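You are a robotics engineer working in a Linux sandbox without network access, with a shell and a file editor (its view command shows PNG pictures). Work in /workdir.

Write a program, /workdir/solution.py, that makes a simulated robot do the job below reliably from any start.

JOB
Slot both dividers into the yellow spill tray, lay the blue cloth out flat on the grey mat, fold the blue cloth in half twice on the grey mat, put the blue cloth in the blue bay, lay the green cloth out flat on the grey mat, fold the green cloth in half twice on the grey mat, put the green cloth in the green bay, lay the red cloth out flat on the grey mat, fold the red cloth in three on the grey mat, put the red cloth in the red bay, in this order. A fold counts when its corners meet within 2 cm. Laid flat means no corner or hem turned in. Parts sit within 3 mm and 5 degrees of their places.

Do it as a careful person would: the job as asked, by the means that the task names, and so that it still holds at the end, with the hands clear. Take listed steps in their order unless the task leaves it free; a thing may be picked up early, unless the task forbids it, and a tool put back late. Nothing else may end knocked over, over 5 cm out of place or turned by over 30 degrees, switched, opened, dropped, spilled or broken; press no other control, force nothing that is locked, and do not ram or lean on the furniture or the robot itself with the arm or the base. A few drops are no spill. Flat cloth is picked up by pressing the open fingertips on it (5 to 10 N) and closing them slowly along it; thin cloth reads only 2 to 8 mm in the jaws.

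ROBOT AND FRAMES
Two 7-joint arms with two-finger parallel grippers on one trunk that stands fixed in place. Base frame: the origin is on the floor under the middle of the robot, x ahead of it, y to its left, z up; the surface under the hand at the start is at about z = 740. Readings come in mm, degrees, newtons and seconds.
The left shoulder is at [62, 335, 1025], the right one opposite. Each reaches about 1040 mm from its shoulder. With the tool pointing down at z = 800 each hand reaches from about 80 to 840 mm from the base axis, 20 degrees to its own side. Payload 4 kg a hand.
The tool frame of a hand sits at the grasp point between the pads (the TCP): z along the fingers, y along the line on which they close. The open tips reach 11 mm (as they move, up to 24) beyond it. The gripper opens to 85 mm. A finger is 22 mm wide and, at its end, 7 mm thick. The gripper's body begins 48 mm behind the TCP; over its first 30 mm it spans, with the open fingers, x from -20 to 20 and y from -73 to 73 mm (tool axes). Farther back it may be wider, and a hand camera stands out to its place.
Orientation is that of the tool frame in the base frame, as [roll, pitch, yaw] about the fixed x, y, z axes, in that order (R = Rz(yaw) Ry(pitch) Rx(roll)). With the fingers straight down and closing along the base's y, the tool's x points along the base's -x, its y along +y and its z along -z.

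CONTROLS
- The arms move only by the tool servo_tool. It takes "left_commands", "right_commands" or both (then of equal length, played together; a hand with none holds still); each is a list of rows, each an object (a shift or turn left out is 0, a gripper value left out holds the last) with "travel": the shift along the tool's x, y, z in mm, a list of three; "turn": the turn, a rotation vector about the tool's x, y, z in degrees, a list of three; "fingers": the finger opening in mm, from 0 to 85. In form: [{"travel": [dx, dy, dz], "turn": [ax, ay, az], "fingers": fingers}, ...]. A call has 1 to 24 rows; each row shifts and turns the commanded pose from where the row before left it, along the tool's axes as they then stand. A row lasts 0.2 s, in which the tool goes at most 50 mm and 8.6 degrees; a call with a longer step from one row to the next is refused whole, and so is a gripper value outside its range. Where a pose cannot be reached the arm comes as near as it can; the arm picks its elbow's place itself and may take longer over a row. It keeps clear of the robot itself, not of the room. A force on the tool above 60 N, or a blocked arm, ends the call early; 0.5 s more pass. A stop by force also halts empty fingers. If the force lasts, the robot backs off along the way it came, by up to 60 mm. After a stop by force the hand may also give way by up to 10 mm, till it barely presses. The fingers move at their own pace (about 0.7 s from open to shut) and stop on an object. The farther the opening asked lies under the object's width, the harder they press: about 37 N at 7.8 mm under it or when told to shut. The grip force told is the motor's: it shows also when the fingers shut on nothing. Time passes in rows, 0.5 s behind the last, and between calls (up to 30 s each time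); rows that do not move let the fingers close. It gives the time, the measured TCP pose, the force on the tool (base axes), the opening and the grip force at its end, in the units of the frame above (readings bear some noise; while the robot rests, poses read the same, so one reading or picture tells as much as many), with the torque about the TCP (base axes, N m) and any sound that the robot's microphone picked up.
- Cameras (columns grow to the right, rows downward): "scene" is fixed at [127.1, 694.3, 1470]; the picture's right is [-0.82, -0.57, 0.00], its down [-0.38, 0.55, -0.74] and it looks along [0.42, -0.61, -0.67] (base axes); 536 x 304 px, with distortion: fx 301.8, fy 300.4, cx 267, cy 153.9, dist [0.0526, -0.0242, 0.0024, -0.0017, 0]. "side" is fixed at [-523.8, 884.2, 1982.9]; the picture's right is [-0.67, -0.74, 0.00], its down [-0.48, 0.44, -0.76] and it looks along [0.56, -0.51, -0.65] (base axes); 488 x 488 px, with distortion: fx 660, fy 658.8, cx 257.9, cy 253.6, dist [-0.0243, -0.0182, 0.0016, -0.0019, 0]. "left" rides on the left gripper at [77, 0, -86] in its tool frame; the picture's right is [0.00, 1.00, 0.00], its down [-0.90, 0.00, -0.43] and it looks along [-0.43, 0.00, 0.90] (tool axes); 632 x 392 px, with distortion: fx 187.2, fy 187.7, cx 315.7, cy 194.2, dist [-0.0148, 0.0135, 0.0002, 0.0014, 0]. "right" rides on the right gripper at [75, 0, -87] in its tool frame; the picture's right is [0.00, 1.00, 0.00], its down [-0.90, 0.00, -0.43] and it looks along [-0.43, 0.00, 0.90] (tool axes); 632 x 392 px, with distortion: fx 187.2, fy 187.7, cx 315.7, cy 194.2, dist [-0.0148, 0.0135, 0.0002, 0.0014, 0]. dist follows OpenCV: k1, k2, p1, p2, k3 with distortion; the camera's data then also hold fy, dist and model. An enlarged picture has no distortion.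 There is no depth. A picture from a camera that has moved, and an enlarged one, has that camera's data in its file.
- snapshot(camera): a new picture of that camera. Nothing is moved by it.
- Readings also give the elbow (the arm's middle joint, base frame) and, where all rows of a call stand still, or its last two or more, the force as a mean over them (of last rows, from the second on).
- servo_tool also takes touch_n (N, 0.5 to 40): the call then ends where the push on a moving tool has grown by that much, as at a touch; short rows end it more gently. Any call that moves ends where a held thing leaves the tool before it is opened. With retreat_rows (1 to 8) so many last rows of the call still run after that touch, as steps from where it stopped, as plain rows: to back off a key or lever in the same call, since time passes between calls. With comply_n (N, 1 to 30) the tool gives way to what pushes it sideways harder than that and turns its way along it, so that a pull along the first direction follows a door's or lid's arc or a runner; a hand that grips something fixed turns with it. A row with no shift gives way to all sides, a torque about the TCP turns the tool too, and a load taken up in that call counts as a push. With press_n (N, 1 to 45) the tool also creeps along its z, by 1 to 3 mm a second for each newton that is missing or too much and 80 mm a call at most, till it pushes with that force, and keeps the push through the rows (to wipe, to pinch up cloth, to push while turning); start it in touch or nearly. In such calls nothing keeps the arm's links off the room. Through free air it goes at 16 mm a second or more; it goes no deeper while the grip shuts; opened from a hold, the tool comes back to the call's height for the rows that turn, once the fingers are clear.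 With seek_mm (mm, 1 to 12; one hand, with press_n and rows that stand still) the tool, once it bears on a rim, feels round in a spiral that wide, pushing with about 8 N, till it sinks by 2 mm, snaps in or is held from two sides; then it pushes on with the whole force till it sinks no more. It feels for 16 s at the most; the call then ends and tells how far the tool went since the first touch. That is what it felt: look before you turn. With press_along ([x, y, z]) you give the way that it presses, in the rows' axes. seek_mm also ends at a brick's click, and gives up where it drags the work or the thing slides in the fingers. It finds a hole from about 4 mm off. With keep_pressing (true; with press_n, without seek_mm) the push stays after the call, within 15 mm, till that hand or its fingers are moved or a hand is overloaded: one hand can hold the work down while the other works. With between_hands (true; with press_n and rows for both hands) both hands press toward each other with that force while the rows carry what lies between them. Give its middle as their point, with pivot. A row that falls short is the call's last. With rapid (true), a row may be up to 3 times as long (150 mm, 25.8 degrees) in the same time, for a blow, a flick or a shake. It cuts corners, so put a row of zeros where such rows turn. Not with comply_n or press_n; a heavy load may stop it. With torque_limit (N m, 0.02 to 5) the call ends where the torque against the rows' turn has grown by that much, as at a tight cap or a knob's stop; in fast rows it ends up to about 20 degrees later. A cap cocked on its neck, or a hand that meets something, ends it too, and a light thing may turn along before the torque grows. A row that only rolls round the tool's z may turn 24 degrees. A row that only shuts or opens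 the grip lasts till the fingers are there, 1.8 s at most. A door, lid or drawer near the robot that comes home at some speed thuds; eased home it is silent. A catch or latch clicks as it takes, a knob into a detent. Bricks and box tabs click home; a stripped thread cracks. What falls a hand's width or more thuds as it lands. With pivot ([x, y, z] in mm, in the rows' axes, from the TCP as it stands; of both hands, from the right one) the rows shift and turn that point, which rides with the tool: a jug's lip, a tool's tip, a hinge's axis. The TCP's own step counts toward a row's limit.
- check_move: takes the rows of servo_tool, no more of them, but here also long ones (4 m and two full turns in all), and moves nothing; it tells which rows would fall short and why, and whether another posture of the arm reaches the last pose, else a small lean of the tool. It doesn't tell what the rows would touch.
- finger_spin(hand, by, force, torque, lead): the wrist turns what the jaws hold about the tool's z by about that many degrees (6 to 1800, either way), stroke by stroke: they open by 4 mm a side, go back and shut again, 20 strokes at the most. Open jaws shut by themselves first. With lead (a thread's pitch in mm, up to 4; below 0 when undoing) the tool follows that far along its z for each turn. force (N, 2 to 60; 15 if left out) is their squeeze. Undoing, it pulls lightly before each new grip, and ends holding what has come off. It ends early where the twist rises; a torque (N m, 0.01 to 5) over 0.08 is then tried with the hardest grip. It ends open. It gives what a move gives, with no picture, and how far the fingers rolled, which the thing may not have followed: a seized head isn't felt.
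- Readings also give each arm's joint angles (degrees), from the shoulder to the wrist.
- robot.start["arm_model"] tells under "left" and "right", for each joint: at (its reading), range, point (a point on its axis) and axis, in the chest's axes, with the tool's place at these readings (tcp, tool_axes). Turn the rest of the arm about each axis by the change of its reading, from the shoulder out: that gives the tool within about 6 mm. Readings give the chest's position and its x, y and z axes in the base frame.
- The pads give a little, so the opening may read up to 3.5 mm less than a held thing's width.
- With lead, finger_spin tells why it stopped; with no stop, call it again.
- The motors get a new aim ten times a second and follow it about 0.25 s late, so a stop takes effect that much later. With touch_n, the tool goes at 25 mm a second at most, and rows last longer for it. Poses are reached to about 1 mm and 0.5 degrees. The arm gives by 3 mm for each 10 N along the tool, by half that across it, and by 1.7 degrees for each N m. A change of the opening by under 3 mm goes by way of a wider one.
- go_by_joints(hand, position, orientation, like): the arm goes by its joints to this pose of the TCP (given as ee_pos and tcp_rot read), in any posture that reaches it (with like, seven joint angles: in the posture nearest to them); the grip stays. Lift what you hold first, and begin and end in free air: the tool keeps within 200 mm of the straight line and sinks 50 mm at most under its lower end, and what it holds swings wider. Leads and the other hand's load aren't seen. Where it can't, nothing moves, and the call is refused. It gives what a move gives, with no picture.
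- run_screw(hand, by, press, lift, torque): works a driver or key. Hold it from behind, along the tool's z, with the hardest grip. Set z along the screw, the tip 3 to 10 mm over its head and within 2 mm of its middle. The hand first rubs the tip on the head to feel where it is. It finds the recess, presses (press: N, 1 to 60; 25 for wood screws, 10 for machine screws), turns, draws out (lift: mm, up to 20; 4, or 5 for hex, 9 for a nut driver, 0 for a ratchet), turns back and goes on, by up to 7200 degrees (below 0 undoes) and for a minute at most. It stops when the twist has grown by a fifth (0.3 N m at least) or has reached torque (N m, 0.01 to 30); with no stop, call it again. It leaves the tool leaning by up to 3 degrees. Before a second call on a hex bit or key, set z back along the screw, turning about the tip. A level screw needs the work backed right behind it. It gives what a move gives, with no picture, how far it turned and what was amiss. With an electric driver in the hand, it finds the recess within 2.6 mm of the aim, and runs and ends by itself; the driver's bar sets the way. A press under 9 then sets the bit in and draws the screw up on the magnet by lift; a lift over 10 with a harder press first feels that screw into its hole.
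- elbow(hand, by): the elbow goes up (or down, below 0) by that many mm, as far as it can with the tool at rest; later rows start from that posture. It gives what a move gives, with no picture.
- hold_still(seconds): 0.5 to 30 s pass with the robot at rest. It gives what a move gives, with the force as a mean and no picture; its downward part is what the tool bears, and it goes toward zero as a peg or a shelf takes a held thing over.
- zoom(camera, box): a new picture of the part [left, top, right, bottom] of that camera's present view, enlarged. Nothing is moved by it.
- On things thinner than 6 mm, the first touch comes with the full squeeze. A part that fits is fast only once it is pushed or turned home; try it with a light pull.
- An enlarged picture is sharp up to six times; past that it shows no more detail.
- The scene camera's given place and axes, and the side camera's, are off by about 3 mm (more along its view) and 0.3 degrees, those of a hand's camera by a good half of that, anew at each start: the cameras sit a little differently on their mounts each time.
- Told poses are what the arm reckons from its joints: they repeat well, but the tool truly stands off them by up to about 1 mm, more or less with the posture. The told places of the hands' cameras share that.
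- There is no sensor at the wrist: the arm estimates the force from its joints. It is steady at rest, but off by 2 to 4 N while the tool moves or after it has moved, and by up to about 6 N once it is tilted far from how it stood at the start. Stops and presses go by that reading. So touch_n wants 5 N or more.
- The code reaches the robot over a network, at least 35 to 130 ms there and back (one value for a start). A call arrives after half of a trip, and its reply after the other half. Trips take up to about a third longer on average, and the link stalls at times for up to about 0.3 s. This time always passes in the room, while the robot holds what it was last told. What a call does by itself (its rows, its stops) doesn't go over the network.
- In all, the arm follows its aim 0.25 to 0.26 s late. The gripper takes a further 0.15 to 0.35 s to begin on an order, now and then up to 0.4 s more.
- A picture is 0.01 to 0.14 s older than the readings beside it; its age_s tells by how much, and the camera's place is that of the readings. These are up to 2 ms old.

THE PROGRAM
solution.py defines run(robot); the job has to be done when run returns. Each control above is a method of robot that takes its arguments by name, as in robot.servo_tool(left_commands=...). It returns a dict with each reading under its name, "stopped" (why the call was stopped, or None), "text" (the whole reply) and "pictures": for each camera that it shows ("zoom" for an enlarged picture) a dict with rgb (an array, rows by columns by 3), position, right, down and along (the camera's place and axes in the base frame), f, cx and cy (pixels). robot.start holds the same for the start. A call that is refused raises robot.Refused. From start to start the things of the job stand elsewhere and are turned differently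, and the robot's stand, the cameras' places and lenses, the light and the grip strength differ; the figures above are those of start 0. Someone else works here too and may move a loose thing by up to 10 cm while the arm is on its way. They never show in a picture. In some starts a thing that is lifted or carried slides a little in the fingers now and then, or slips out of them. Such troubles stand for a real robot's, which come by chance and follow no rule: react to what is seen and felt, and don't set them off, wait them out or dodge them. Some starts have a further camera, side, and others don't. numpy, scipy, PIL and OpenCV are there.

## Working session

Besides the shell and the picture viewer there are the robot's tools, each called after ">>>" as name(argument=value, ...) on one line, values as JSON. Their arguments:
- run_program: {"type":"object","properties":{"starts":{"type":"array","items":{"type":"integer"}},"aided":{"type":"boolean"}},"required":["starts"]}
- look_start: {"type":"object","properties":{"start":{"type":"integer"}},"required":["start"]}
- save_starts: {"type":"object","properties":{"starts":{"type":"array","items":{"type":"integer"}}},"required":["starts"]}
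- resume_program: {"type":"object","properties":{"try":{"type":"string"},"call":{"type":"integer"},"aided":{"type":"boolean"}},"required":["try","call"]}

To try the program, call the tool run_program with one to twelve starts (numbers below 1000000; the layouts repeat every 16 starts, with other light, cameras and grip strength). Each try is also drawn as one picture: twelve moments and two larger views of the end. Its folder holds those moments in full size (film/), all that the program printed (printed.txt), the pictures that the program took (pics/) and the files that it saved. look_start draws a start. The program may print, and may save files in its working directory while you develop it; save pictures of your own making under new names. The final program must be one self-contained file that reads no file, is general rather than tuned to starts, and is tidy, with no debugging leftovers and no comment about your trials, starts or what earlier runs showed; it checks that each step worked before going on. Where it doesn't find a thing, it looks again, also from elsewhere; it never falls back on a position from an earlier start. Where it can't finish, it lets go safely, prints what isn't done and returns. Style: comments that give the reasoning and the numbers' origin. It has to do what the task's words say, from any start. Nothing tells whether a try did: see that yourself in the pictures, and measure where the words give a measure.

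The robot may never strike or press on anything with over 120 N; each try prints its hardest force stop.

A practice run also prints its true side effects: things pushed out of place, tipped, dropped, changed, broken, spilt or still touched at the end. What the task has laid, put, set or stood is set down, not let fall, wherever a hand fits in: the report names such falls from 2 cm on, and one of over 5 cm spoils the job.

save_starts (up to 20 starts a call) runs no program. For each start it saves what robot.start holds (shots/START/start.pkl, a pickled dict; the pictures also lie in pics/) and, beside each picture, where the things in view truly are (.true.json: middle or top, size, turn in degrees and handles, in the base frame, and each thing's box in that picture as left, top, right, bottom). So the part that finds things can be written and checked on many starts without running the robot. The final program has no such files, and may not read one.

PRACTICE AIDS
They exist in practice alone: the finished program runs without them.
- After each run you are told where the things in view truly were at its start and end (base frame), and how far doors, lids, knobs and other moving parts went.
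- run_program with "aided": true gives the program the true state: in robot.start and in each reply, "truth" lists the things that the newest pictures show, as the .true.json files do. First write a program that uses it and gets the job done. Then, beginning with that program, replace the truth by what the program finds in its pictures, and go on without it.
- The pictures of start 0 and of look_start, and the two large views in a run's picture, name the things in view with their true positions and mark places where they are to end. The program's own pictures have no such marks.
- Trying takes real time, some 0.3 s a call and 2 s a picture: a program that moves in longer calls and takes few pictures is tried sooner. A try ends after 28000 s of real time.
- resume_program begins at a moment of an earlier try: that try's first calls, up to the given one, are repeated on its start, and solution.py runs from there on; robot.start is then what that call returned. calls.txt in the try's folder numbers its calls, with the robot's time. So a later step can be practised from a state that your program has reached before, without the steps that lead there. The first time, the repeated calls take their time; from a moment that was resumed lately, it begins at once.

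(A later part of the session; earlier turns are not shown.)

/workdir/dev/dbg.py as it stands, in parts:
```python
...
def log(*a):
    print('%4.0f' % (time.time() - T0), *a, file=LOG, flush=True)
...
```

>>> run_program(starts=[0,1,2,3,4,5,6,7,8,9,10,11], aided=true)

```text
start 0: the program ran to its end; ended at 183 s after 73 calls; force stops 0; side effects: none; picture: runs/033_start0/film.png
truly, at the start (base frame, mm): long divider middle [787.0, -132.0, 760.0], turned -90.0 degrees; short divider middle [673.0, -217.0, 765.0], turned -84.0 degrees; blue cloth middle [387.0, 435.0, 757.0], its own corners [[378.0, 500.0, 741.0], [314.0, 404.0, 743.0], [398.0, 325.0, 743.0], [471.0, 517.0, 741.0]], 36% lying open; grey mat top [425.0, 60.0, 741.0], turned -90.0 degrees; blue bay top [369.0, -222.0, 744.0], turned -90.0 degrees; green cloth middle [704.0, 400.0, 755.0], its own corners [[713.0, 438.0, 741.0], [775.0, 392.0, 741.0], [700.0, 462.0, 773.0], [620.0, 463.0, 741.0]], 26% lying open; green bay top [540.0, -222.0, 744.0], turned -90.0 degrees; red cloth middle [686.0, 115.0, 758.0], its own corners [[669.0, 129.0, 741.0], [765.0, 20.0, 742.0], [666.0, 57.0, 781.0], [664.0, 231.0, 742.0]], 27% lying open; red bay top [455.0, -374.0, 744.0], turned -90.0 degrees; spill tray middle [455.0, -290.0, 757.0], turned -90.0 degrees; divider stand middle [694.0, -214.0, 748.0], turned -84.0 degrees
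truly, at the end (base frame, mm): long divider middle [787.0, -132.0, 760.0], turned -90.0 degrees; short divider middle [673.0, -217.0, 765.0], turned -84.0 degrees; blue cloth middle [416.0, 114.0, 749.0], its own corners [[383.0, 273.0, 741.0], [369.0, 166.0, 742.0], [373.0, -29.0, 743.0], [441.0, 154.0, 742.0]], 42% lying open; grey mat top [425.0, 60.0, 741.0], turned -90.0 degrees; blue bay top [369.0, -222.0, 744.0], turned -90.0 degrees; green cloth middle [704.0, 400.0, 755.0], its own corners [[713.0, 438.0, 741.0], [775.0, 392.0, 741.0], [700.0, 462.0, 773.0], [620.0, 463.0, 741.0]], 26% lying open; green bay top [540.0, -222.0, 744.0], turned -90.0 degrees; red cloth middle [686.0, 115.0, 758.0], its own corners [[669.0, 129.0, 741.0], [765.0, 20.0, 742.0], [666.0, 57.0, 781.0], [664.0, 231.0, 742.0]], 27% lying open; red bay top [455.0, -374.0, 744.0], turned -90.0 degrees; spill tray middle [455.0, -290.0, 757.0], turned -90.0 degrees; divider stand middle [694.0, -214.0, 748.0], turned -84.0 degrees

start 1: the program ran to its end; ended at 201 s after 78 calls; force stops 0; side effects: none; picture: runs/033_start1/film.png
truly, at the start (base frame, mm): long divider middle [771.0, -281.0, 765.0], turned -108.0 degrees; short divider middle [729.0, -267.0, 765.0], turned -108.0 degrees; blue cloth middle [445.0, 393.0, 754.0], its own corners [[407.0, 454.0, 741.0], [381.0, 362.0, 741.0], [520.0, 265.0, 746.0], [518.0, 496.0, 741.0]], 48% lying open; grey mat top [475.0, 10.0, 741.0], turned -90.0 degrees; blue bay top [419.0, -272.0, 744.0], turned -90.0 degrees; green cloth middle [697.0, 333.0, 754.0], its own corners [[696.0, 364.0, 741.0], [770.0, 334.0, 741.0], [719.0, 409.0, 769.0], [597.0, 367.0, 741.0]], 27% lying open; green bay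 top [590.0, -272.0, 744.0], turned -90.0 degrees; red cloth middle [757.0, 106.0, 757.0], its own corners [[735.0, 132.0, 741.0], [772.0, -6.0, 742.0], [715.0, 162.0, 759.0], [721.0, 220.0, 741.0]], 23% lying open; red bay top [505.0, -424.0, 744.0], turned -90.0 degrees; spill tray middle [505.0, -340.0, 757.0], turned -90.0 degrees; divider stand middle [750.0, -274.0, 748.0], turned -108.0 degrees
truly, at the end (base frame, mm): long divider middle [771.0, -281.0, 765.0], turned -108.0 degrees; short divider middle [729.0, -267.0, 765.0], turned -108.0 degrees; blue cloth middle [445.0, 393.0, 754.0], its own corners [[407.0, 454.0, 741.0], [381.0, 362.0, 741.0], [520.0, 265.0, 746.0], [518.0, 496.0, 741.0]], 48% lying open; grey mat top [475.0, 10.0, 741.0], turned -90.0 degrees; blue bay top [419.0, -272.0, 744.0], turned -90.0 degrees; green cloth middle [467.0, 23.0, 747.0], its own corners [[343.0, -101.0, 745.0], [521.0, -29.0, 742.0], [580.0, 150.0, 742.0], [365.0, 140.0, 761.0]], 84% lying open; green bay top [590.0, -272.0, 744.0], turned -90.0 degrees; red cloth middle [757.0, 106.0, 757.0], its own corners [[735.0, 132.0, 741.0], [772.0, -6.0, 742.0], [715.0, 162.0, 759.0], [721.0, 220.0, 741.0]], 23% lying open; red bay top [505.0, -424.0, 744.0], turned -90.0 degrees; spill tray middle [505.0, -340.0, 757.0], turned -90.0 degrees; divider stand middle [750.0, -274.0, 748.0], turned -108.0 degrees

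start 2: the program ran to its end; ended at 194 s after 75 calls; force stops 0; side effects: none; picture: runs/033_start2/film.png
truly, at the start (base frame, mm): long divider middle [758.0, -299.0, 765.0], turned -95.0 degrees; short divider middle [714.0, -295.0, 765.0], turned -95.0 degrees; blue cloth middle [423.0, 335.0, 757.0], its own corners [[426.0, 369.0, 742.0], [373.0, 296.0, 741.0], [430.0, 255.0, 741.0], [505.0, 408.0, 742.0]], 26% lying open; grey mat top [475.0, -40.0, 741.0], turned -90.0 degrees; blue bay top [419.0, -322.0, 744.0], turned -90.0 degrees; green cloth middle [791.0, 272.0, 755.0], its own corners [[807.0, 308.0, 741.0], [870.0, 258.0, 741.0], [794.0, 340.0, 770.0], [675.0, 303.0, 741.0]], 26% lying open; green bay top [590.0, -322.0, 744.0], turned -90.0 degrees; red cloth middle [712.0, 9.0, 757.0], its own corners [[698.0, 31.0, 741.0], [723.0, -98.0, 742.0], [687.0, 24.0, 774.0], [672.0, 127.0, 741.0]], 25% lying open; red bay top [505.0, -474.0, 744.0], turned -90.0 degrees; spill tray middle [505.0, -390.0, 757.0], turned -90.0 degrees; divider stand middle [736.0, -297.0, 748.0], turned -95.0 degrees
truly, at the end (base frame, mm): long divider middle [758.0, -299.0, 765.0], turned -95.0 degrees; short divider middle [714.0, -295.0, 765.0], turned -95.0 degrees; blue cloth middle [423.0, 335.0, 757.0], its own corners [[426.0, 369.0, 742.0], [373.0, 296.0, 741.0], [430.0, 255.0, 741.0], [505.0, 408.0, 742.0]], 26% lying open; grey mat top [475.0, -40.0, 741.0], turned -90.0 degrees; blue bay top [419.0, -322.0, 744.0], turned -90.0 degrees; green cloth middle [791.0, 272.0, 755.0], its own corners [[807.0, 308.0, 741.0], [870.0, 258.0, 741.0], [794.0, 340.0, 770.0], [675.0, 303.0, 741.0]], 26% lying open; green bay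 top [590.0, -322.0, 744.0], turned -90.0 degrees; red cloth middle [494.0, -77.0, 750.0], its own corners [[588.0, 30.0, 751.0], [430.0, -16.0, 742.0], [358.0, -195.0, 745.0], [595.0, -188.0, 748.0]], 63% lying open; red bay top [505.0, -474.0, 744.0], turned -90.0 degrees; spill tray middle [505.0, -390.0, 757.0], turned -90.0 degrees; divider stand middle [736.0, -297.0, 748.0], turned -95.0 degrees

start 3: the program ran to its end; ended at 180 s after 66 calls; force stops 0; side effects: none; picture: runs/033_start3/film.png
truly, at the start (base frame, mm): long divider middle [781.0, -309.0, 765.0], turned -108.0 degrees; short divider middle [739.0, -296.0, 765.0], turned -108.0 degrees; blue cloth middle [442.0, 313.0, 757.0], its own corners [[404.0, 375.0, 741.0], [380.0, 275.0, 741.0], [542.0, 212.0, 741.0], [488.0, 426.0, 741.0]], 43% lying open; grey mat top [475.0, 10.0, 741.0], turned -90.0 degrees; blue bay top [419.0, -272.0, 744.0], turned -90.0 degrees; green cloth middle [723.0, 342.0, 758.0], its own corners [[736.0, 378.0, 741.0], [780.0, 289.0, 760.0], [753.0, 373.0, 789.0], [622.0, 386.0, 741.0]], 25% lying open; green bay top [590.0, -272.0, 744.0], turned -90.0 degrees; red cloth middle [721.0, 88.0, 759.0], its own corners [[682.0, 117.0, 741.0], [738.0, -8.0, 742.0], [687.0, 78.0, 785.0], [667.0, 195.0, 741.0]], 24% lying open; red bay top [505.0, -424.0, 744.0], turned -90.0 degrees; spill tray middle [505.0, -340.0, 757.0], turned -90.0 degrees; divider stand middle [760.0, -302.0, 748.0], turned -108.0 degrees
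truly, at the end (base frame, mm): long divider middle [781.0, -309.0, 765.0], turned -108.0 degrees; short divider middle [739.0, -296.0, 765.0], turned -108.0 degrees; blue cloth middle [468.0, 15.0, 749.0], its own corners [[598.0, -77.0, 749.0], [583.0, 132.0, 742.0], [404.0, 35.0, 743.0], [350.0, -112.0, 746.0]], 73% lying open; grey mat top [475.0, 10.0, 741.0], turned -90.0 degrees; blue bay top [419.0, -272.0, 744.0], turned -90.0 degrees; green cloth middle [723.0, 342.0, 758.0], its own corners [[736.0, 378.0, 741.0], [780.0, 289.0, 760.0], [753.0, 373.0, 789.0], [622.0, 386.0, 741.0]], 25% lying open; green bay top [590.0, -272.0, 744.0], turned -90.0 degrees; red cloth middle [721.0, 88.0, 759.0], its own corners [[682.0, 117.0, 741.0], [738.0, -8.0, 742.0], [687.0, 78.0, 785.0], [667.0, 195.0, 741.0]], 24% lying open; red bay top [505.0, -424.0, 744.0], turned -90.0 degrees; spill tray middle [505.0, -340.0, 757.0], turned -90.0 degrees; divider stand middle [760.0, -302.0, 748.0], turned -108.0 degrees

start 4: the program ran to its end; ended at 168 s after 67 calls; force stops 0; side effects: none; picture: runs/033_start4/film.png
truly, at the start (base frame, mm): long divider middle [751.0, -164.0, 760.0], turned -78.0 degrees; short divider middle [623.0, -165.0, 765.0], turned -87.0 degrees; blue cloth middle [387.0, 436.0, 759.0], its own corners [[368.0, 489.0, 741.0], [326.0, 406.0, 741.0], [416.0, 316.0, 742.0], [457.0, 512.0, 741.0]], 38% lying open; grey mat top [375.0, 110.0, 741.0], turned -90.0 degrees; blue bay top [319.0, -172.0, 744.0], turned -90.0 degrees; green cloth middle [664.0, 370.0, 756.0], its own corners [[679.0, 399.0, 741.0], [723.0, 331.0, 751.0], [671.0, 432.0, 776.0], [573.0, 435.0, 741.0]], 25% lying open; green bay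 top [490.0, -172.0, 744.0], turned -90.0 degrees; red cloth middle [610.0, 176.0, 758.0], its own corners [[587.0, 196.0, 741.0], [643.0, 82.0, 742.0], [571.0, 225.0, 768.0], [570.0, 296.0, 741.0]], 23% lying open; red bay top [405.0, -324.0, 744.0], turned -90.0 degrees; spill tray middle [405.0, -240.0, 757.0], turned -90.0 degrees; divider stand middle [644.0, -164.0, 748.0], turned -87.0 degrees
truly, at the end (base frame, mm): long divider middle [751.0, -164.0, 760.0], turned -78.0 degrees; short divider middle [623.0, -165.0, 765.0], turned -87.0 degrees; blue cloth middle [388.0, 429.0, 755.0], its own corners [[368.0, 489.0, 741.0], [325.0, 404.0, 741.0], [435.0, 303.0, 744.0], [489.0, 489.0, 741.0]], 41% lying open; grey mat top [375.0, 110.0, 741.0], turned -90.0 degrees; blue bay top [319.0, -172.0, 744.0], turned -90.0 degrees; green cloth middle [392.0, 151.0, 748.0], its own corners [[544.0, 181.0, 748.0], [386.0, 311.0, 746.0], [395.0, 180.0, 763.0], [398.0, -30.0, 749.0]], 72% lying open; green bay top [490.0, -172.0, 744.0], turned -90.0 degrees; red cloth middle [610.0, 176.0, 758.0], its own corners [[587.0, 196.0, 741.0], [643.0, 82.0, 742.0], [571.0, 225.0, 768.0], [570.0, 296.0, 741.0]], 23% lying open; red bay top [405.0, -324.0, 744.0], turned -90.0 degrees; spill tray middle [405.0, -240.0, 757.0], turned -90.0 degrees; divider stand middle [644.0, -164.0, 748.0], turned -87.0 degrees

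start 5: the program ran to its end; ended at 190 s after 74 calls; force stops 0; side effects: none; picture: runs/033_start5/film.png
truly, at the start (base frame, mm): long divider middle [889.0, -279.0, 760.0], turned -86.0 degrees; short divider middle [727.0, -247.0, 765.0], turned -96.0 degrees; blue cloth middle [448.0, 350.0, 755.0], its own corners [[412.0, 415.0, 741.0], [390.0, 321.0, 747.0], [525.0, 230.0, 744.0], [513.0, 457.0, 741.0]], 46% lying open; grey mat top [475.0, 10.0, 741.0], turned -90.0 degrees; blue bay top [419.0, -272.0, 744.0], turned -90.0 degrees; green cloth middle [686.0, 363.0, 754.0], its own corners [[691.0, 402.0, 741.0], [774.0, 373.0, 755.0], [682.0, 422.0, 763.0], [573.0, 361.0, 741.0]], 29% lying open; green bay top [590.0, -272.0, 744.0], turned -90.0 degrees; red cloth middle [800.0, 99.0, 760.0], its own corners [[771.0, 132.0, 741.0], [794.0, -2.0, 742.0], [762.0, 104.0, 780.0], [789.0, 221.0, 741.0]], 26% lying open; red bay top [505.0, -424.0, 744.0], turned -90.0 degrees; spill tray middle [505.0, -340.0, 757.0], turned -90.0 degrees
truly, at the end (base frame, mm): long divider middle [889.0, -279.0, 760.0], turned -86.0 degrees; short divider middle [727.0, -247.0, 765.0], turned -96.0 degrees; blue cloth middle [445.0, 346.0, 753.0], its own corners [[380.0, 407.0, 741.0], [389.0, 318.0, 745.0], [528.0, 227.0, 744.0], [518.0, 458.0, 741.0]], 48% lying open; grey mat top [475.0, 10.0, 741.0], turned -90.0 degrees; blue bay top [419.0, -272.0, 744.0], turned -90.0 degrees; green cloth middle [686.0, 363.0, 754.0], its own corners [[691.0, 402.0, 741.0], [774.0, 373.0, 755.0], [682.0, 422.0, 763.0], [573.0, 361.0, 741.0]], 29% lying open; green bay top [590.0, -272.0, 744.0], turned -90.0 degrees; red cloth middle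 [473.0, 50.0, 754.0], its own corners [[552.0, -20.0, 742.0], [595.0, 157.0, 746.0], [379.0, 151.0, 742.0], [346.0, -23.0, 742.0]], 50% lying open; red bay top [505.0, -424.0, 744.0], turned -90.0 degrees; spill tray middle [505.0, -340.0, 757.0], turned -90.0 degrees; divider stand middle [749.0, -249.0, 748.0], turned -96.0 degrees

start 6: the program ran to its end; ended at 201 s after 72 calls; force stops 0; side effects: none; picture: runs/033_start6/film.png
truly, at the start (base frame, mm): long divider middle [815.0, -217.0, 760.0], turned 76.0 degrees; short divider middle [688.0, -235.0, 765.0], turned -99.0 degrees; blue cloth middle [427.0, 450.0, 756.0], its own corners [[401.0, 524.0, 741.0], [378.0, 414.0, 742.0], [456.0, 378.0, 741.0], [508.0, 543.0, 741.0]], 41% lying open; grey mat top [425.0, 60.0, 741.0], turned -90.0 degrees; blue bay top [369.0, -222.0, 744.0], turned -90.0 degrees; green cloth middle [748.0, 392.0, 756.0], its own corners [[770.0, 428.0, 741.0], [806.0, 362.0, 741.0], [759.0, 455.0, 753.0], [674.0, 470.0, 743.0]], 25% lying open; green bay top [540.0, -222.0, 744.0], turned -90.0 degrees; red cloth middle [665.0, 98.0, 760.0], its own corners [[645.0, 123.0, 741.0], [683.0, -16.0, 742.0], [630.0, 66.0, 780.0], [627.0, 209.0, 741.0]], 24% lying open; red bay top [455.0, -374.0, 744.0], turned -90.0 degrees; spill tray middle [455.0, -290.0, 757.0], turned -90.0 degrees; divider stand middle [710.0, -238.0, 748.0], turned -99.0 degrees
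truly, at the end (base frame, mm): long divider middle [815.0, -217.0, 760.0], turned 76.0 degrees; short divider middle [688.0, -235.0, 765.0], turned -99.0 degrees; blue cloth middle [410.0, 66.0, 744.0], its own corners [[519.0, 186.0, 742.0], [309.0, 184.0, 742.0], [275.0, -55.0, 745.0], [530.0, -66.0, 743.0]], 94% lying open; grey mat top [425.0, 60.0, 741.0], turned -90.0 degrees; blue bay top [369.0, -222.0, 744.0], turned -90.0 degrees; green cloth middle [748.0, 392.0, 756.0], its own corners [[770.0, 428.0, 741.0], [806.0, 362.0, 741.0], [759.0, 455.0, 753.0], [674.0, 470.0, 743.0]], 25% lying open; green bay top [540.0, -222.0, 744.0], turned -90.0 degrees; red cloth middle [664.0, 99.0, 758.0], its own corners [[645.0, 123.0, 741.0], [683.0, -16.0, 742.0], [622.0, 75.0, 771.0], [626.0, 209.0, 741.0]], 25% lying open; red bay top [455.0, -374.0, 744.0], turned -90.0 degrees; spill tray middle [455.0, -290.0, 757.0], turned -90.0 degrees; divider stand middle [710.0, -238.0, 748.0], turned -99.0 degrees

start 7: the program ran to its end; ended at 191 s after 72 calls; force stops 0; side effects: none; picture: runs/033_start7/film.png
truly, at the start (base frame, mm): long divider middle [881.0, -241.0, 760.0], turned 80.0 degrees; short divider middle [724.0, -126.0, 765.0], turned -86.0 degrees; blue cloth middle [455.0, 403.0, 757.0], its own corners [[444.0, 458.0, 741.0], [390.0, 398.0, 741.0], [539.0, 298.0, 745.0], [518.0, 499.0, 741.0]], 40% lying open; grey mat top [475.0, 60.0, 741.0], turned -90.0 degrees; blue bay top [419.0, -222.0, 744.0], turned -90.0 degrees; green cloth middle [759.0, 383.0, 755.0], its own corners [[775.0, 418.0, 741.0], [828.0, 354.0, 742.0], [755.0, 443.0, 758.0], [678.0, 458.0, 741.0]], 27% lying open; green bay top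 [590.0, -222.0, 744.0], turned -90.0 degrees; red cloth middle [701.0, 118.0, 759.0], its own corners [[677.0, 153.0, 741.0], [714.0, 22.0, 742.0], [657.0, 110.0, 798.0], [666.0, 237.0, 741.0]], 24% lying open; red bay top [505.0, -374.0, 744.0], turned -90.0 degrees; spill tray middle [505.0, -290.0, 757.0], turned -90.0 degrees; divider stand middle [746.0, -125.0, 748.0], turned -86.0 degrees
truly, at the end (base frame, mm): long divider middle [881.0, -241.0, 760.0], turned 80.0 degrees; short divider middle [724.0, -126.0, 765.0], turned -86.0 degrees; blue cloth middle [455.0, 402.0, 756.0], its own corners [[444.0, 458.0, 741.0], [390.0, 398.0, 741.0], [540.0, 298.0, 745.0], [518.0, 499.0, 741.0]], 40% lying open; grey mat top [475.0, 60.0, 741.0], turned -90.0 degrees; blue bay top [419.0, -222.0, 744.0], turned -90.0 degrees; green cloth middle [468.0, 60.0, 744.0], its own corners [[341.0, 188.0, 747.0], [344.0, -67.0, 752.0], [599.0, -62.0, 742.0], [569.0, 188.0, 742.0]], 96% lying open; green bay top [590.0, -222.0, 744.0], turned -90.0 degrees; red cloth middle [701.0, 118.0, 758.0], its own corners [[677.0, 153.0, 741.0], [714.0, 22.0, 742.0], [656.0, 110.0, 792.0], [666.0, 237.0, 741.0]], 24% lying open; red bay top [505.0, -374.0, 744.0], turned -90.0 degrees; spill tray middle [505.0, -290.0, 757.0], turned -90.0 degrees; divider stand middle [746.0, -125.0, 748.0], turned -86.0 degrees

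start 8: the program ran to its end; ended at 193 s after 73 calls; force stops 0; side effects: none; picture: runs/033_start8/film.png
truly, at the start (base frame, mm): long divider middle [867.0, -302.0, 760.0], turned 117.0 degrees; short divider middle [728.0, -270.0, 765.0], turned -90.0 degrees; blue cloth middle [464.0, 319.0, 754.0], its own corners [[418.0, 371.0, 741.0], [403.0, 271.0, 741.0], [574.0, 222.0, 743.0], [501.0, 440.0, 741.0]], 46% lying open; grey mat top [475.0, 10.0, 741.0], turned -90.0 degrees; blue bay top [419.0, -272.0, 744.0], turned -90.0 degrees; green cloth middle [715.0, 356.0, 756.0], its own corners [[714.0, 389.0, 741.0], [785.0, 344.0, 742.0], [725.0, 414.0, 762.0], [626.0, 407.0, 741.0]], 24% lying open; green bay top [590.0, -272.0, 744.0], turned -90.0 degrees; red cloth middle [723.0, 132.0, 756.0], its own corners [[710.0, 146.0, 741.0], [756.0, 5.0, 742.0], [667.0, 162.0, 746.0], [709.0, 250.0, 746.0]], 25% lying open; red bay top [505.0, -424.0, 744.0], turned -90.0 degrees; spill tray middle [505.0, -340.0, 757.0], turned -90.0 degrees; divider stand middle [750.0, -270.0, 748.0], turned -90.0 degrees
truly, at the end (base frame, mm): long divider middle [867.0, -302.0, 760.0], turned 117.0 degrees; short divider middle [728.0, -270.0, 765.0], turned -90.0 degrees; blue cloth middle [464.0, 311.0, 752.0], its own corners [[379.0, 357.0, 741.0], [402.0, 268.0, 741.0], [574.0, 219.0, 743.0], [534.0, 429.0, 741.0]], 47% lying open; grey mat top [475.0, 10.0, 741.0], turned -90.0 degrees; blue bay top [419.0, -272.0, 744.0], turned -90.0 degrees; green cloth middle [715.0, 356.0, 756.0], its own corners [[714.0, 389.0, 741.0], [785.0, 344.0, 742.0], [725.0, 414.0, 762.0], [626.0, 407.0, 741.0]], 24% lying open; green bay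 top [590.0, -272.0, 744.0], turned -90.0 degrees; red cloth middle [481.0, 17.0, 748.0], its own corners [[388.0, 145.0, 760.0], [383.0, -125.0, 743.0], [590.0, -140.0, 742.0], [586.0, 140.0, 742.0]], 81% lying open; red bay top [505.0, -424.0, 744.0], turned -90.0 degrees; spill tray middle [505.0, -340.0, 757.0], turned -90.0 degrees; divider stand middle [750.0, -270.0, 748.0], turned -90.0 degrees

start 9: the program ran to its end; ended at 188 s after 76 calls; force stops 0; side effects: none; picture: runs/033_start9/film.png
truly, at the start (base frame, mm): long divider middle [811.0, -153.0, 760.0], turned -128.0 degrees; short divider middle [691.0, -164.0, 765.0], turned -94.0 degrees; blue cloth middle [404.0, 391.0, 756.0], its own corners [[366.0, 468.0, 741.0], [356.0, 356.0, 741.0], [481.0, 275.0, 745.0], [495.0, 463.0, 741.0]], 41% lying open; grey mat top [425.0, 110.0, 741.0], turned -90.0 degrees; blue bay top [369.0, -172.0, 744.0], turned -90.0 degrees; green cloth middle [737.0, 438.0, 753.0], its own corners [[755.0, 484.0, 741.0], [806.0, 422.0, 742.0], [733.0, 502.0, 758.0], [650.0, 500.0, 741.0]], 25% lying open; green bay top [540.0, -172.0, 744.0], turned -90.0 degrees; red cloth middle [704.0, 178.0, 758.0], its own corners [[666.0, 199.0, 741.0], [727.0, 85.0, 742.0], [679.0, 218.0, 764.0], [662.0, 293.0, 741.0]], 24% lying open; red bay top [455.0, -324.0, 744.0], turned -90.0 degrees; spill tray middle [455.0, -240.0, 757.0], turned -90.0 degrees; divider stand middle [713.0, -166.0, 748.0], turned -94.0 degrees
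truly, at the end (base frame, mm): long divider middle [811.0, -153.0, 760.0], turned -128.0 degrees; short divider middle [691.0, -164.0, 765.0], turned -94.0 degrees; blue cloth middle [440.0, 62.0, 754.0], its own corners [[489.0, 89.0, 755.0], [438.0, -3.0, 742.0], [385.0, 128.0, 743.0], [450.0, 153.0, 742.0]], 30% lying open; grey mat top [425.0, 110.0, 741.0], turned -90.0 degrees; blue bay top [369.0, -172.0, 744.0], turned -90.0 degrees; green cloth middle [737.0, 438.0, 753.0], its own corners [[755.0, 484.0, 741.0], [806.0, 422.0, 742.0], [733.0, 502.0, 758.0], [650.0, 500.0, 741.0]], 25% lying open; green bay top [540.0, -172.0, 744.0], turned -90.0 degrees; red cloth middle [704.0, 178.0, 758.0], its own corners [[666.0, 199.0, 741.0], [727.0, 85.0, 742.0], [679.0, 218.0, 764.0], [662.0, 293.0, 741.0]], 24% lying open; red bay top [455.0, -324.0, 744.0], turned -90.0 degrees; spill tray middle [455.0, -240.0, 757.0], turned -90.0 degrees; divider stand middle [713.0, -166.0, 748.0], turned -94.0 degrees

start 10: the program ran to its end; ended at 192 s after 75 calls; force stops 0; side effects: none; picture: runs/033_start10/film.png
truly, at the start (base frame, mm): long divider middle [810.0, -235.0, 760.0], turned 65.0 degrees; short divider middle [683.0, -199.0, 765.0], turned -108.0 degrees; blue cloth middle [423.0, 327.0, 755.0], its own corners [[380.0, 354.0, 741.0], [396.0, 276.0, 741.0], [541.0, 249.0, 748.0], [447.0, 450.0, 741.0]], 44% lying open; grey mat top [425.0, 10.0, 741.0], turned -90.0 degrees; blue bay top [369.0, -272.0, 744.0], turned -90.0 degrees; green cloth middle [690.0, 276.0, 753.0], its own corners [[700.0, 311.0, 741.0], [766.0, 276.0, 741.0], [673.0, 338.0, 767.0], [601.0, 334.0, 741.0]], 27% lying open; green bay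 top [540.0, -272.0, 744.0], turned -90.0 degrees; red cloth middle [713.0, 50.0, 757.0], its own corners [[702.0, 63.0, 741.0], [756.0, -73.0, 742.0], [654.0, 48.0, 761.0], [694.0, 153.0, 741.0]], 25% lying open; red bay top [455.0, -424.0, 744.0], turned -90.0 degrees; spill tray middle [455.0, -340.0, 757.0], turned -90.0 degrees; divider stand middle [704.0, -206.0, 748.0], turned -108.0 degrees
truly, at the end (base frame, mm): long divider middle [810.0, -235.0, 760.0], turned 65.0 degrees; short divider middle [683.0, -199.0, 765.0], turned -108.0 degrees; blue cloth middle [423.0, 318.0, 753.0], its own corners [[357.0, 342.0, 741.0], [402.0, 274.0, 741.0], [542.0, 244.0, 749.0], [474.0, 447.0, 741.0]], 47% lying open; grey mat top [425.0, 10.0, 741.0], turned -90.0 degrees; blue bay top [369.0, -272.0, 744.0], turned -90.0 degrees; green cloth middle [425.0, -81.0, 752.0], its own corners [[488.0, -56.0, 742.0], [376.0, -75.0, 742.0], [473.0, 13.0, 752.0], [560.0, -83.0, 742.0]], 42% lying open; green bay top [540.0, -272.0, 744.0], turned -90.0 degrees; red cloth middle [713.0, 50.0, 757.0], its own corners [[702.0, 63.0, 741.0], [756.0, -73.0, 742.0], [654.0, 48.0, 761.0], [694.0, 153.0, 741.0]], 25% lying open; red bay top [455.0, -424.0, 744.0], turned -90.0 degrees; spill tray middle [455.0, -340.0, 757.0], turned -90.0 degrees; divider stand middle [704.0, -206.0, 748.0], turned -108.0 degrees

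start 11: the program ran to its end; ended at 189 s after 74 calls; force stops 0; side effects: none; picture: runs/033_start11/film.png
truly, at the start (base frame, mm): long divider middle [826.0, -270.0, 760.0], turned 65.0 degrees; short divider middle [672.0, -232.0, 765.0], turned -95.0 degrees; blue cloth middle [407.0, 258.0, 760.0], its own corners [[386.0, 313.0, 741.0], [324.0, 234.0, 746.0], [409.0, 191.0, 741.0], [453.0, 353.0, 741.0]], 31% lying open; grey mat top [425.0, -40.0, 741.0], turned -90.0 degrees; blue bay top [369.0, -322.0, 744.0], turned -90.0 degrees; green cloth middle [676.0, 305.0, 757.0], its own corners [[665.0, 348.0, 741.0], [744.0, 313.0, 741.0], [706.0, 370.0, 775.0], [554.0, 320.0, 741.0]], 26% lying open; green bay top [540.0, -322.0, 744.0], turned -90.0 degrees; red cloth middle [735.0, -17.0, 759.0], its own corners [[701.0, -2.0, 741.0], [763.0, -130.0, 742.0], [721.0, -29.0, 788.0], [653.0, 47.0, 741.0]], 25% lying open; red bay top [455.0, -474.0, 744.0], turned -90.0 degrees; spill tray middle [455.0, -390.0, 757.0], turned -90.0 degrees; divider stand middle [694.0, -233.0, 748.0], turned -95.0 degrees
truly, at the end (base frame, mm): long divider middle [826.0, -270.0, 760.0], turned 65.0 degrees; short divider middle [672.0, -232.0, 765.0], turned -95.0 degrees; blue cloth middle [407.0, 258.0, 760.0], its own corners [[386.0, 313.0, 741.0], [324.0, 234.0, 746.0], [409.0, 190.0, 741.0], [453.0, 353.0, 741.0]], 31% lying open; grey mat top [425.0, -40.0, 741.0], turned -90.0 degrees; blue bay top [369.0, -322.0, 744.0], turned -90.0 degrees; green cloth middle [676.0, 305.0, 757.0], its own corners [[665.0, 348.0, 741.0], [744.0, 313.0, 741.0], [706.0, 370.0, 775.0], [554.0, 320.0, 741.0]], 26% lying open; green bay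 top [540.0, -322.0, 744.0], turned -90.0 degrees; red cloth middle [433.0, -15.0, 747.0], its own corners [[560.0, -152.0, 745.0], [537.0, 138.0, 745.0], [315.0, 100.0, 756.0], [310.0, -157.0, 742.0]], 86% lying open; red bay top [455.0, -474.0, 744.0], turned -90.0 degrees; spill tray middle [455.0, -390.0, 757.0], turned -90.0 degrees; divider stand middle [694.0, -233.0, 748.0], turned -95.0 degrees
```

```bash
cd /workdir; python3 dev/ops.py runs/033_* | sed 's/begin //' ; cat > dev/seq.py <<'E'
import sys,re
# seq.py rundirs -> all cloth look pictures in order (padded to n per run)
n=int(sys.argv[1])
for d in sys.argv[2:]:
    out=[]
    for blk in open(d+'/log.txt').read().split(' OP ')[1:]:
        if 'STATE' in blk:
            z=re.findall(r'#(\d+) zoom',blk.split('STATE')[0]); out.append(d+'/p%03d.pkl'%int(z[-1]))
    print(*(out+out[-1:]*n)[:n])
E
HALF=220 python3 dev/show.py 10 190 $(python3 dev/seq.py 5 runs/033_start{0,1,2,3,4,5,6,7,8,9,10,11})
```

```text
== 033_start0 ['183.2'] 
  blue  > 0.36; lay107 R24L16 3.2 2.9 > 0.53; lay117 R32L0 3.2 2.0 > 0.37; single L0 2.0 > 0.44; lay217 L0R0 0.0 3.6 > 0.42; single L8 0.0 > !TROUBLE blue cloth does not lie flat;
== 033_start1 ['201.3'] 
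  green  > 0.27; single L0 3.5 > 0.42; single L0 1.6 > 0.41; lay128 L16R16 3.2 3.8 > 0.6; lay163 L8R8 2.6 1.9 > 0.76; lay137 L16R0 3.8 3.8 > !TROUBLE green cloth does not lie flat;
== 033_start10 ['191.5'] 
  green  > 0.27; single L0 2.1 > 0.45; lay114 L0R8 2.9 2.3 > 0.41; lay126 R16L0 1.6 2.9 > 0.53; single L0 6.8 > 0.58; lay180 L8R0 2.3 3.1 > !TROUBLE green cloth does not lie flat;
== 033_start11 ['188.6'] 
  red  > 0.25; single L24 2.6 > 0.44; lay121 L0R32 2.6 3.3 > 0.52; lay119 L0R8 2.3 4.0 > 0.53; lay174 L8R0 2.0 2.3 > 0.65; lay217 L0R0 2.3 2.3 > !TROUBLE red cloth does not lie flat;
== 033_start2 ['193.8'] 
  red  > 0.25; single L16 2.0 > 0.32; lay133 L16R8 3.2 2.0 > 0.56; lay154 L8R16 3.2 8.0 > 0.54; lay163 L8R8 3.2 3.2 > 0.75; lay139 R0L0 2.4 3.2 > !TROUBLE red cloth does not lie flat;
== 033_start3 ['179.6'] 
  blue  > 0.43; lay160 L8R16 > 0.43 !right wrist leant on something, up to 15 !(left hand): arm was blocked (arm near o; lay157 L8R8 2.9 3.6 > 0.5; lay109 R16L16 3.2 2.5 > 0.61; lay217 R0L0 2.1 2.5 > 0.76; lay152 R0L0 4.4 2.9 > !TROUBLE blue cloth does not lie flat;
== 033_start4 ['168.3'] 
  green  > 0.25; single L0 3.6 > 0.44; single L0 0.0 > 0.44; single L0 0.0 > 0.44; lay202 R0L0 2.9 2.9 > 0.44; single L0 2.9 > !TROUBLE green cloth does not lie flat;
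== 033_start5 ['189.6'] 
  red  > 0.26; single L16 2.4 > 0.26; lay98 L0R16 2.8 2.8 > 0.58; lay129 L8R16 2.4 6.0 > 0.57; single L0 2.8 > 0.44; lay134 L8R8 2.4 5.6 > !TROUBLE red cloth does not lie flat;
== 033_start6 ['201.1'] 
  blue  > 0.41; lay116 NOPLAN >; single L0 2.4 > 0.7; lay221W L0R0 2.9 3.5 > 0.92 z 1 2 3 7 | 218 254 252 258 m 2 6 2 13; lay222W R0L0 2.9 2.9 > 0.95 z 1 1 4 2 | 238 256 237 257 m 1 0 1 2; lay225W L0R0 2.9 2.9 > 0.94 z 1 1 4 4 | 256 244 256 241 m 8 3 3 4; lay224W R0L0 3.2 2.4 > !TROUBLE blue cloth does not lie flat;
== 033_start7 ['191.1'] 
  green  > 0.27; single L16 1.9 > 0.45; lay152 R0L0 4.3 2.9 > 0.58; lay220W L0R0 2.4 2.4 > 0.91 z 14 16 1 1 | 254 254 261 206 m 1 1 8 1; lay222W L0R0 2.4 2.4 > 0.97 z 6 4 1 1 | 257 229 259 261 m 3 2 3 2; lay226W R0L0 3.6 2.9 > !TROUBLE green cloth does not lie flat;
== 033_start8 ['192.6'] 
  red  > 0.25; single L8 2.8 > 0.41; lay107 R16L16 2.4 4.0 > 0.47; single L16 2.4 > 0.58; lay218 R0L0 2.0 3.6 > 0.72; lay218 R0L0 2.0 3.6 > !TROUBLE red cloth does not lie flat;
== 033_start9 ['188.0'] 
  blue  > 0.41; lay161 NOPLAN >; lay131 NOPLAN >; lay101 NOPLAN >; single L0 1.0 > 0.38; lay167 NOPLAN >; lay137 NOPLAN >; lay107 NOPLAN >; single L0 2.4 > 0.41; single L0 2.4 > 0.44; single L0 2.8 > 0.42; single L0 3.1 > !TROUBLE blue cloth does not lie flat;
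```

View /tmp/m.png

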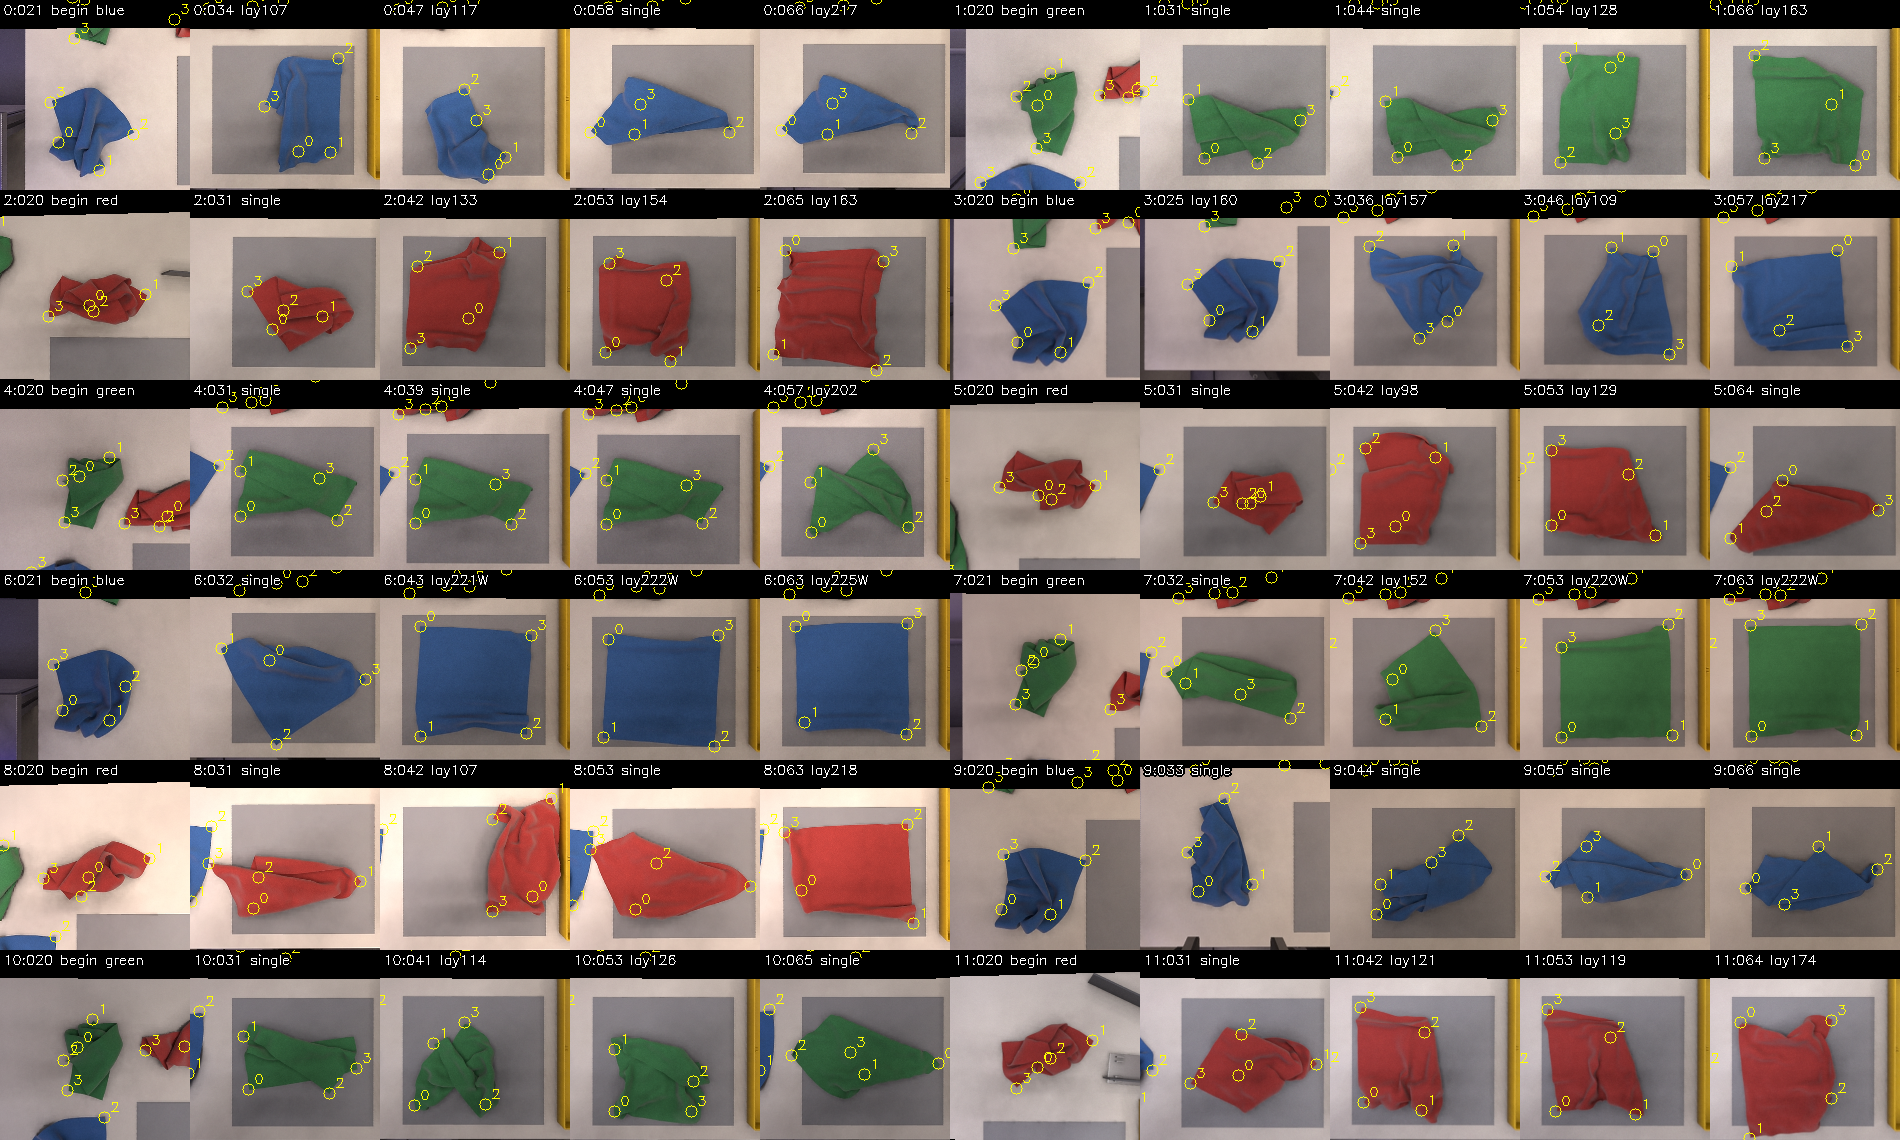

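```bash
cd /workdir && for d in runs/01[0-9]_* runs/02[0-5]_*; do python3 - $d <<'E'
import sys,re
d=sys.argv[1]
try: t=open(d+'/log.txt').read()
except: sys.exit()
o=[]
for blk in t.split(' OP ')[1:]:
    n=blk.split('\n')[0].split()[0]; st=re.findall(r'STATE (\S+) (\S+)',blk)
    if st and not n.startswith(('fold','stow','halv')): o.append('%s:%s'%(n.replace('single','S').replace('lay','').replace('begin','| '),st[0][0][1:]))
if len(o)>1: print(d[5:].replace('_start','/'),*o[:16])
E
done
```

```text
010/0 100:.66 S:.43 159:.4 S:.73 201:.94 iron:.93 iron:.54 S:.52 138:.51 S:.56 S:.55 S:.54 S:.36 S:.44 S:.49
010/1 194:.86 202:.42 S:.5 S:.47 S:.38 S:.47 S:.72 S:.42
010/11 S:.75 S:.74 S:.45 S:.56 S:.55 S:.46 S:.42 S:.45
010/2 S:.68 206:.94 iron:.96 iron:.53 S:.53 S:.49 113:.79 219:.97 iron:.0 iron:.6 S:.44 186:.95 iron:.97 third1:.96 third1:.65 third2:.33
010/4 S:.65 S:.67 S:.54 161:.43 S:.42 S:.36 S:.44 S:.44
010/7 S:.78 S:.58 S:.46 S:.55 196:.83 214:.98 227:.9 229:.89
012/3 trial:.49 trial:.52
013/3 b40/-5:.47 b40/-5:.48 b40/-5:.44 b40/-5:.38
019/3 shut:.46 apex:.31 end:.24 open24:.24 open60:.24 swept:.24 swept2:.25 up:.25
020/0 110:.84 211:.85 216:.93 225W:.95 smooth2:.95 227W:.0 S:.52 197:.54 197:.96 smooth3:.98 S:.62 202:.62 192:.95 255W:.98 smooth2:.99 third1:.7
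020/1 221W:.95 smooth0:.95 225W:.98 S:.33 S:.33 S:.56 206:.93 smooth1:.95 220W:.4 195:.69 220:.96 smooth2:.97 S:.67 220W:.67 220:.96 253W:.98
020/11 87:.54 116:.75 196:.74 199:.76 199:.98 smooth1:.99 S:.55 132:.43 192:.36 134:.36 188:.72 S:.46 S:.53 127:.83 204:.85 202:.98
020/2 S:.53 201:.99 smooth1:.94 228W:.98 smooth1:.96 226W:.96 S:.3 97:.31 S:.44 212:.74 222W:.94 smooth2:.98 228W:.93 smooth1:.96 227W:.92 smooth1:.95
020/4 S:.68 149:.7 160:.81 220:.99 smooth1:.99 S:.7 223W:.96 smooth2:.98 224W:.96 smooth3:.0 S:.28 90:.44 S:.67 142:.66 S:.58 151:.72
020/7 156:.89 228W:.98 smooth1:.98 S:.69 221W:.98 smooth2:.0 226W:.99 smooth2:.9 228W:.98 smooth1:.98 S:.73 160:.73 210:.87 263W:.96 smooth1:.96 third1:.67
```

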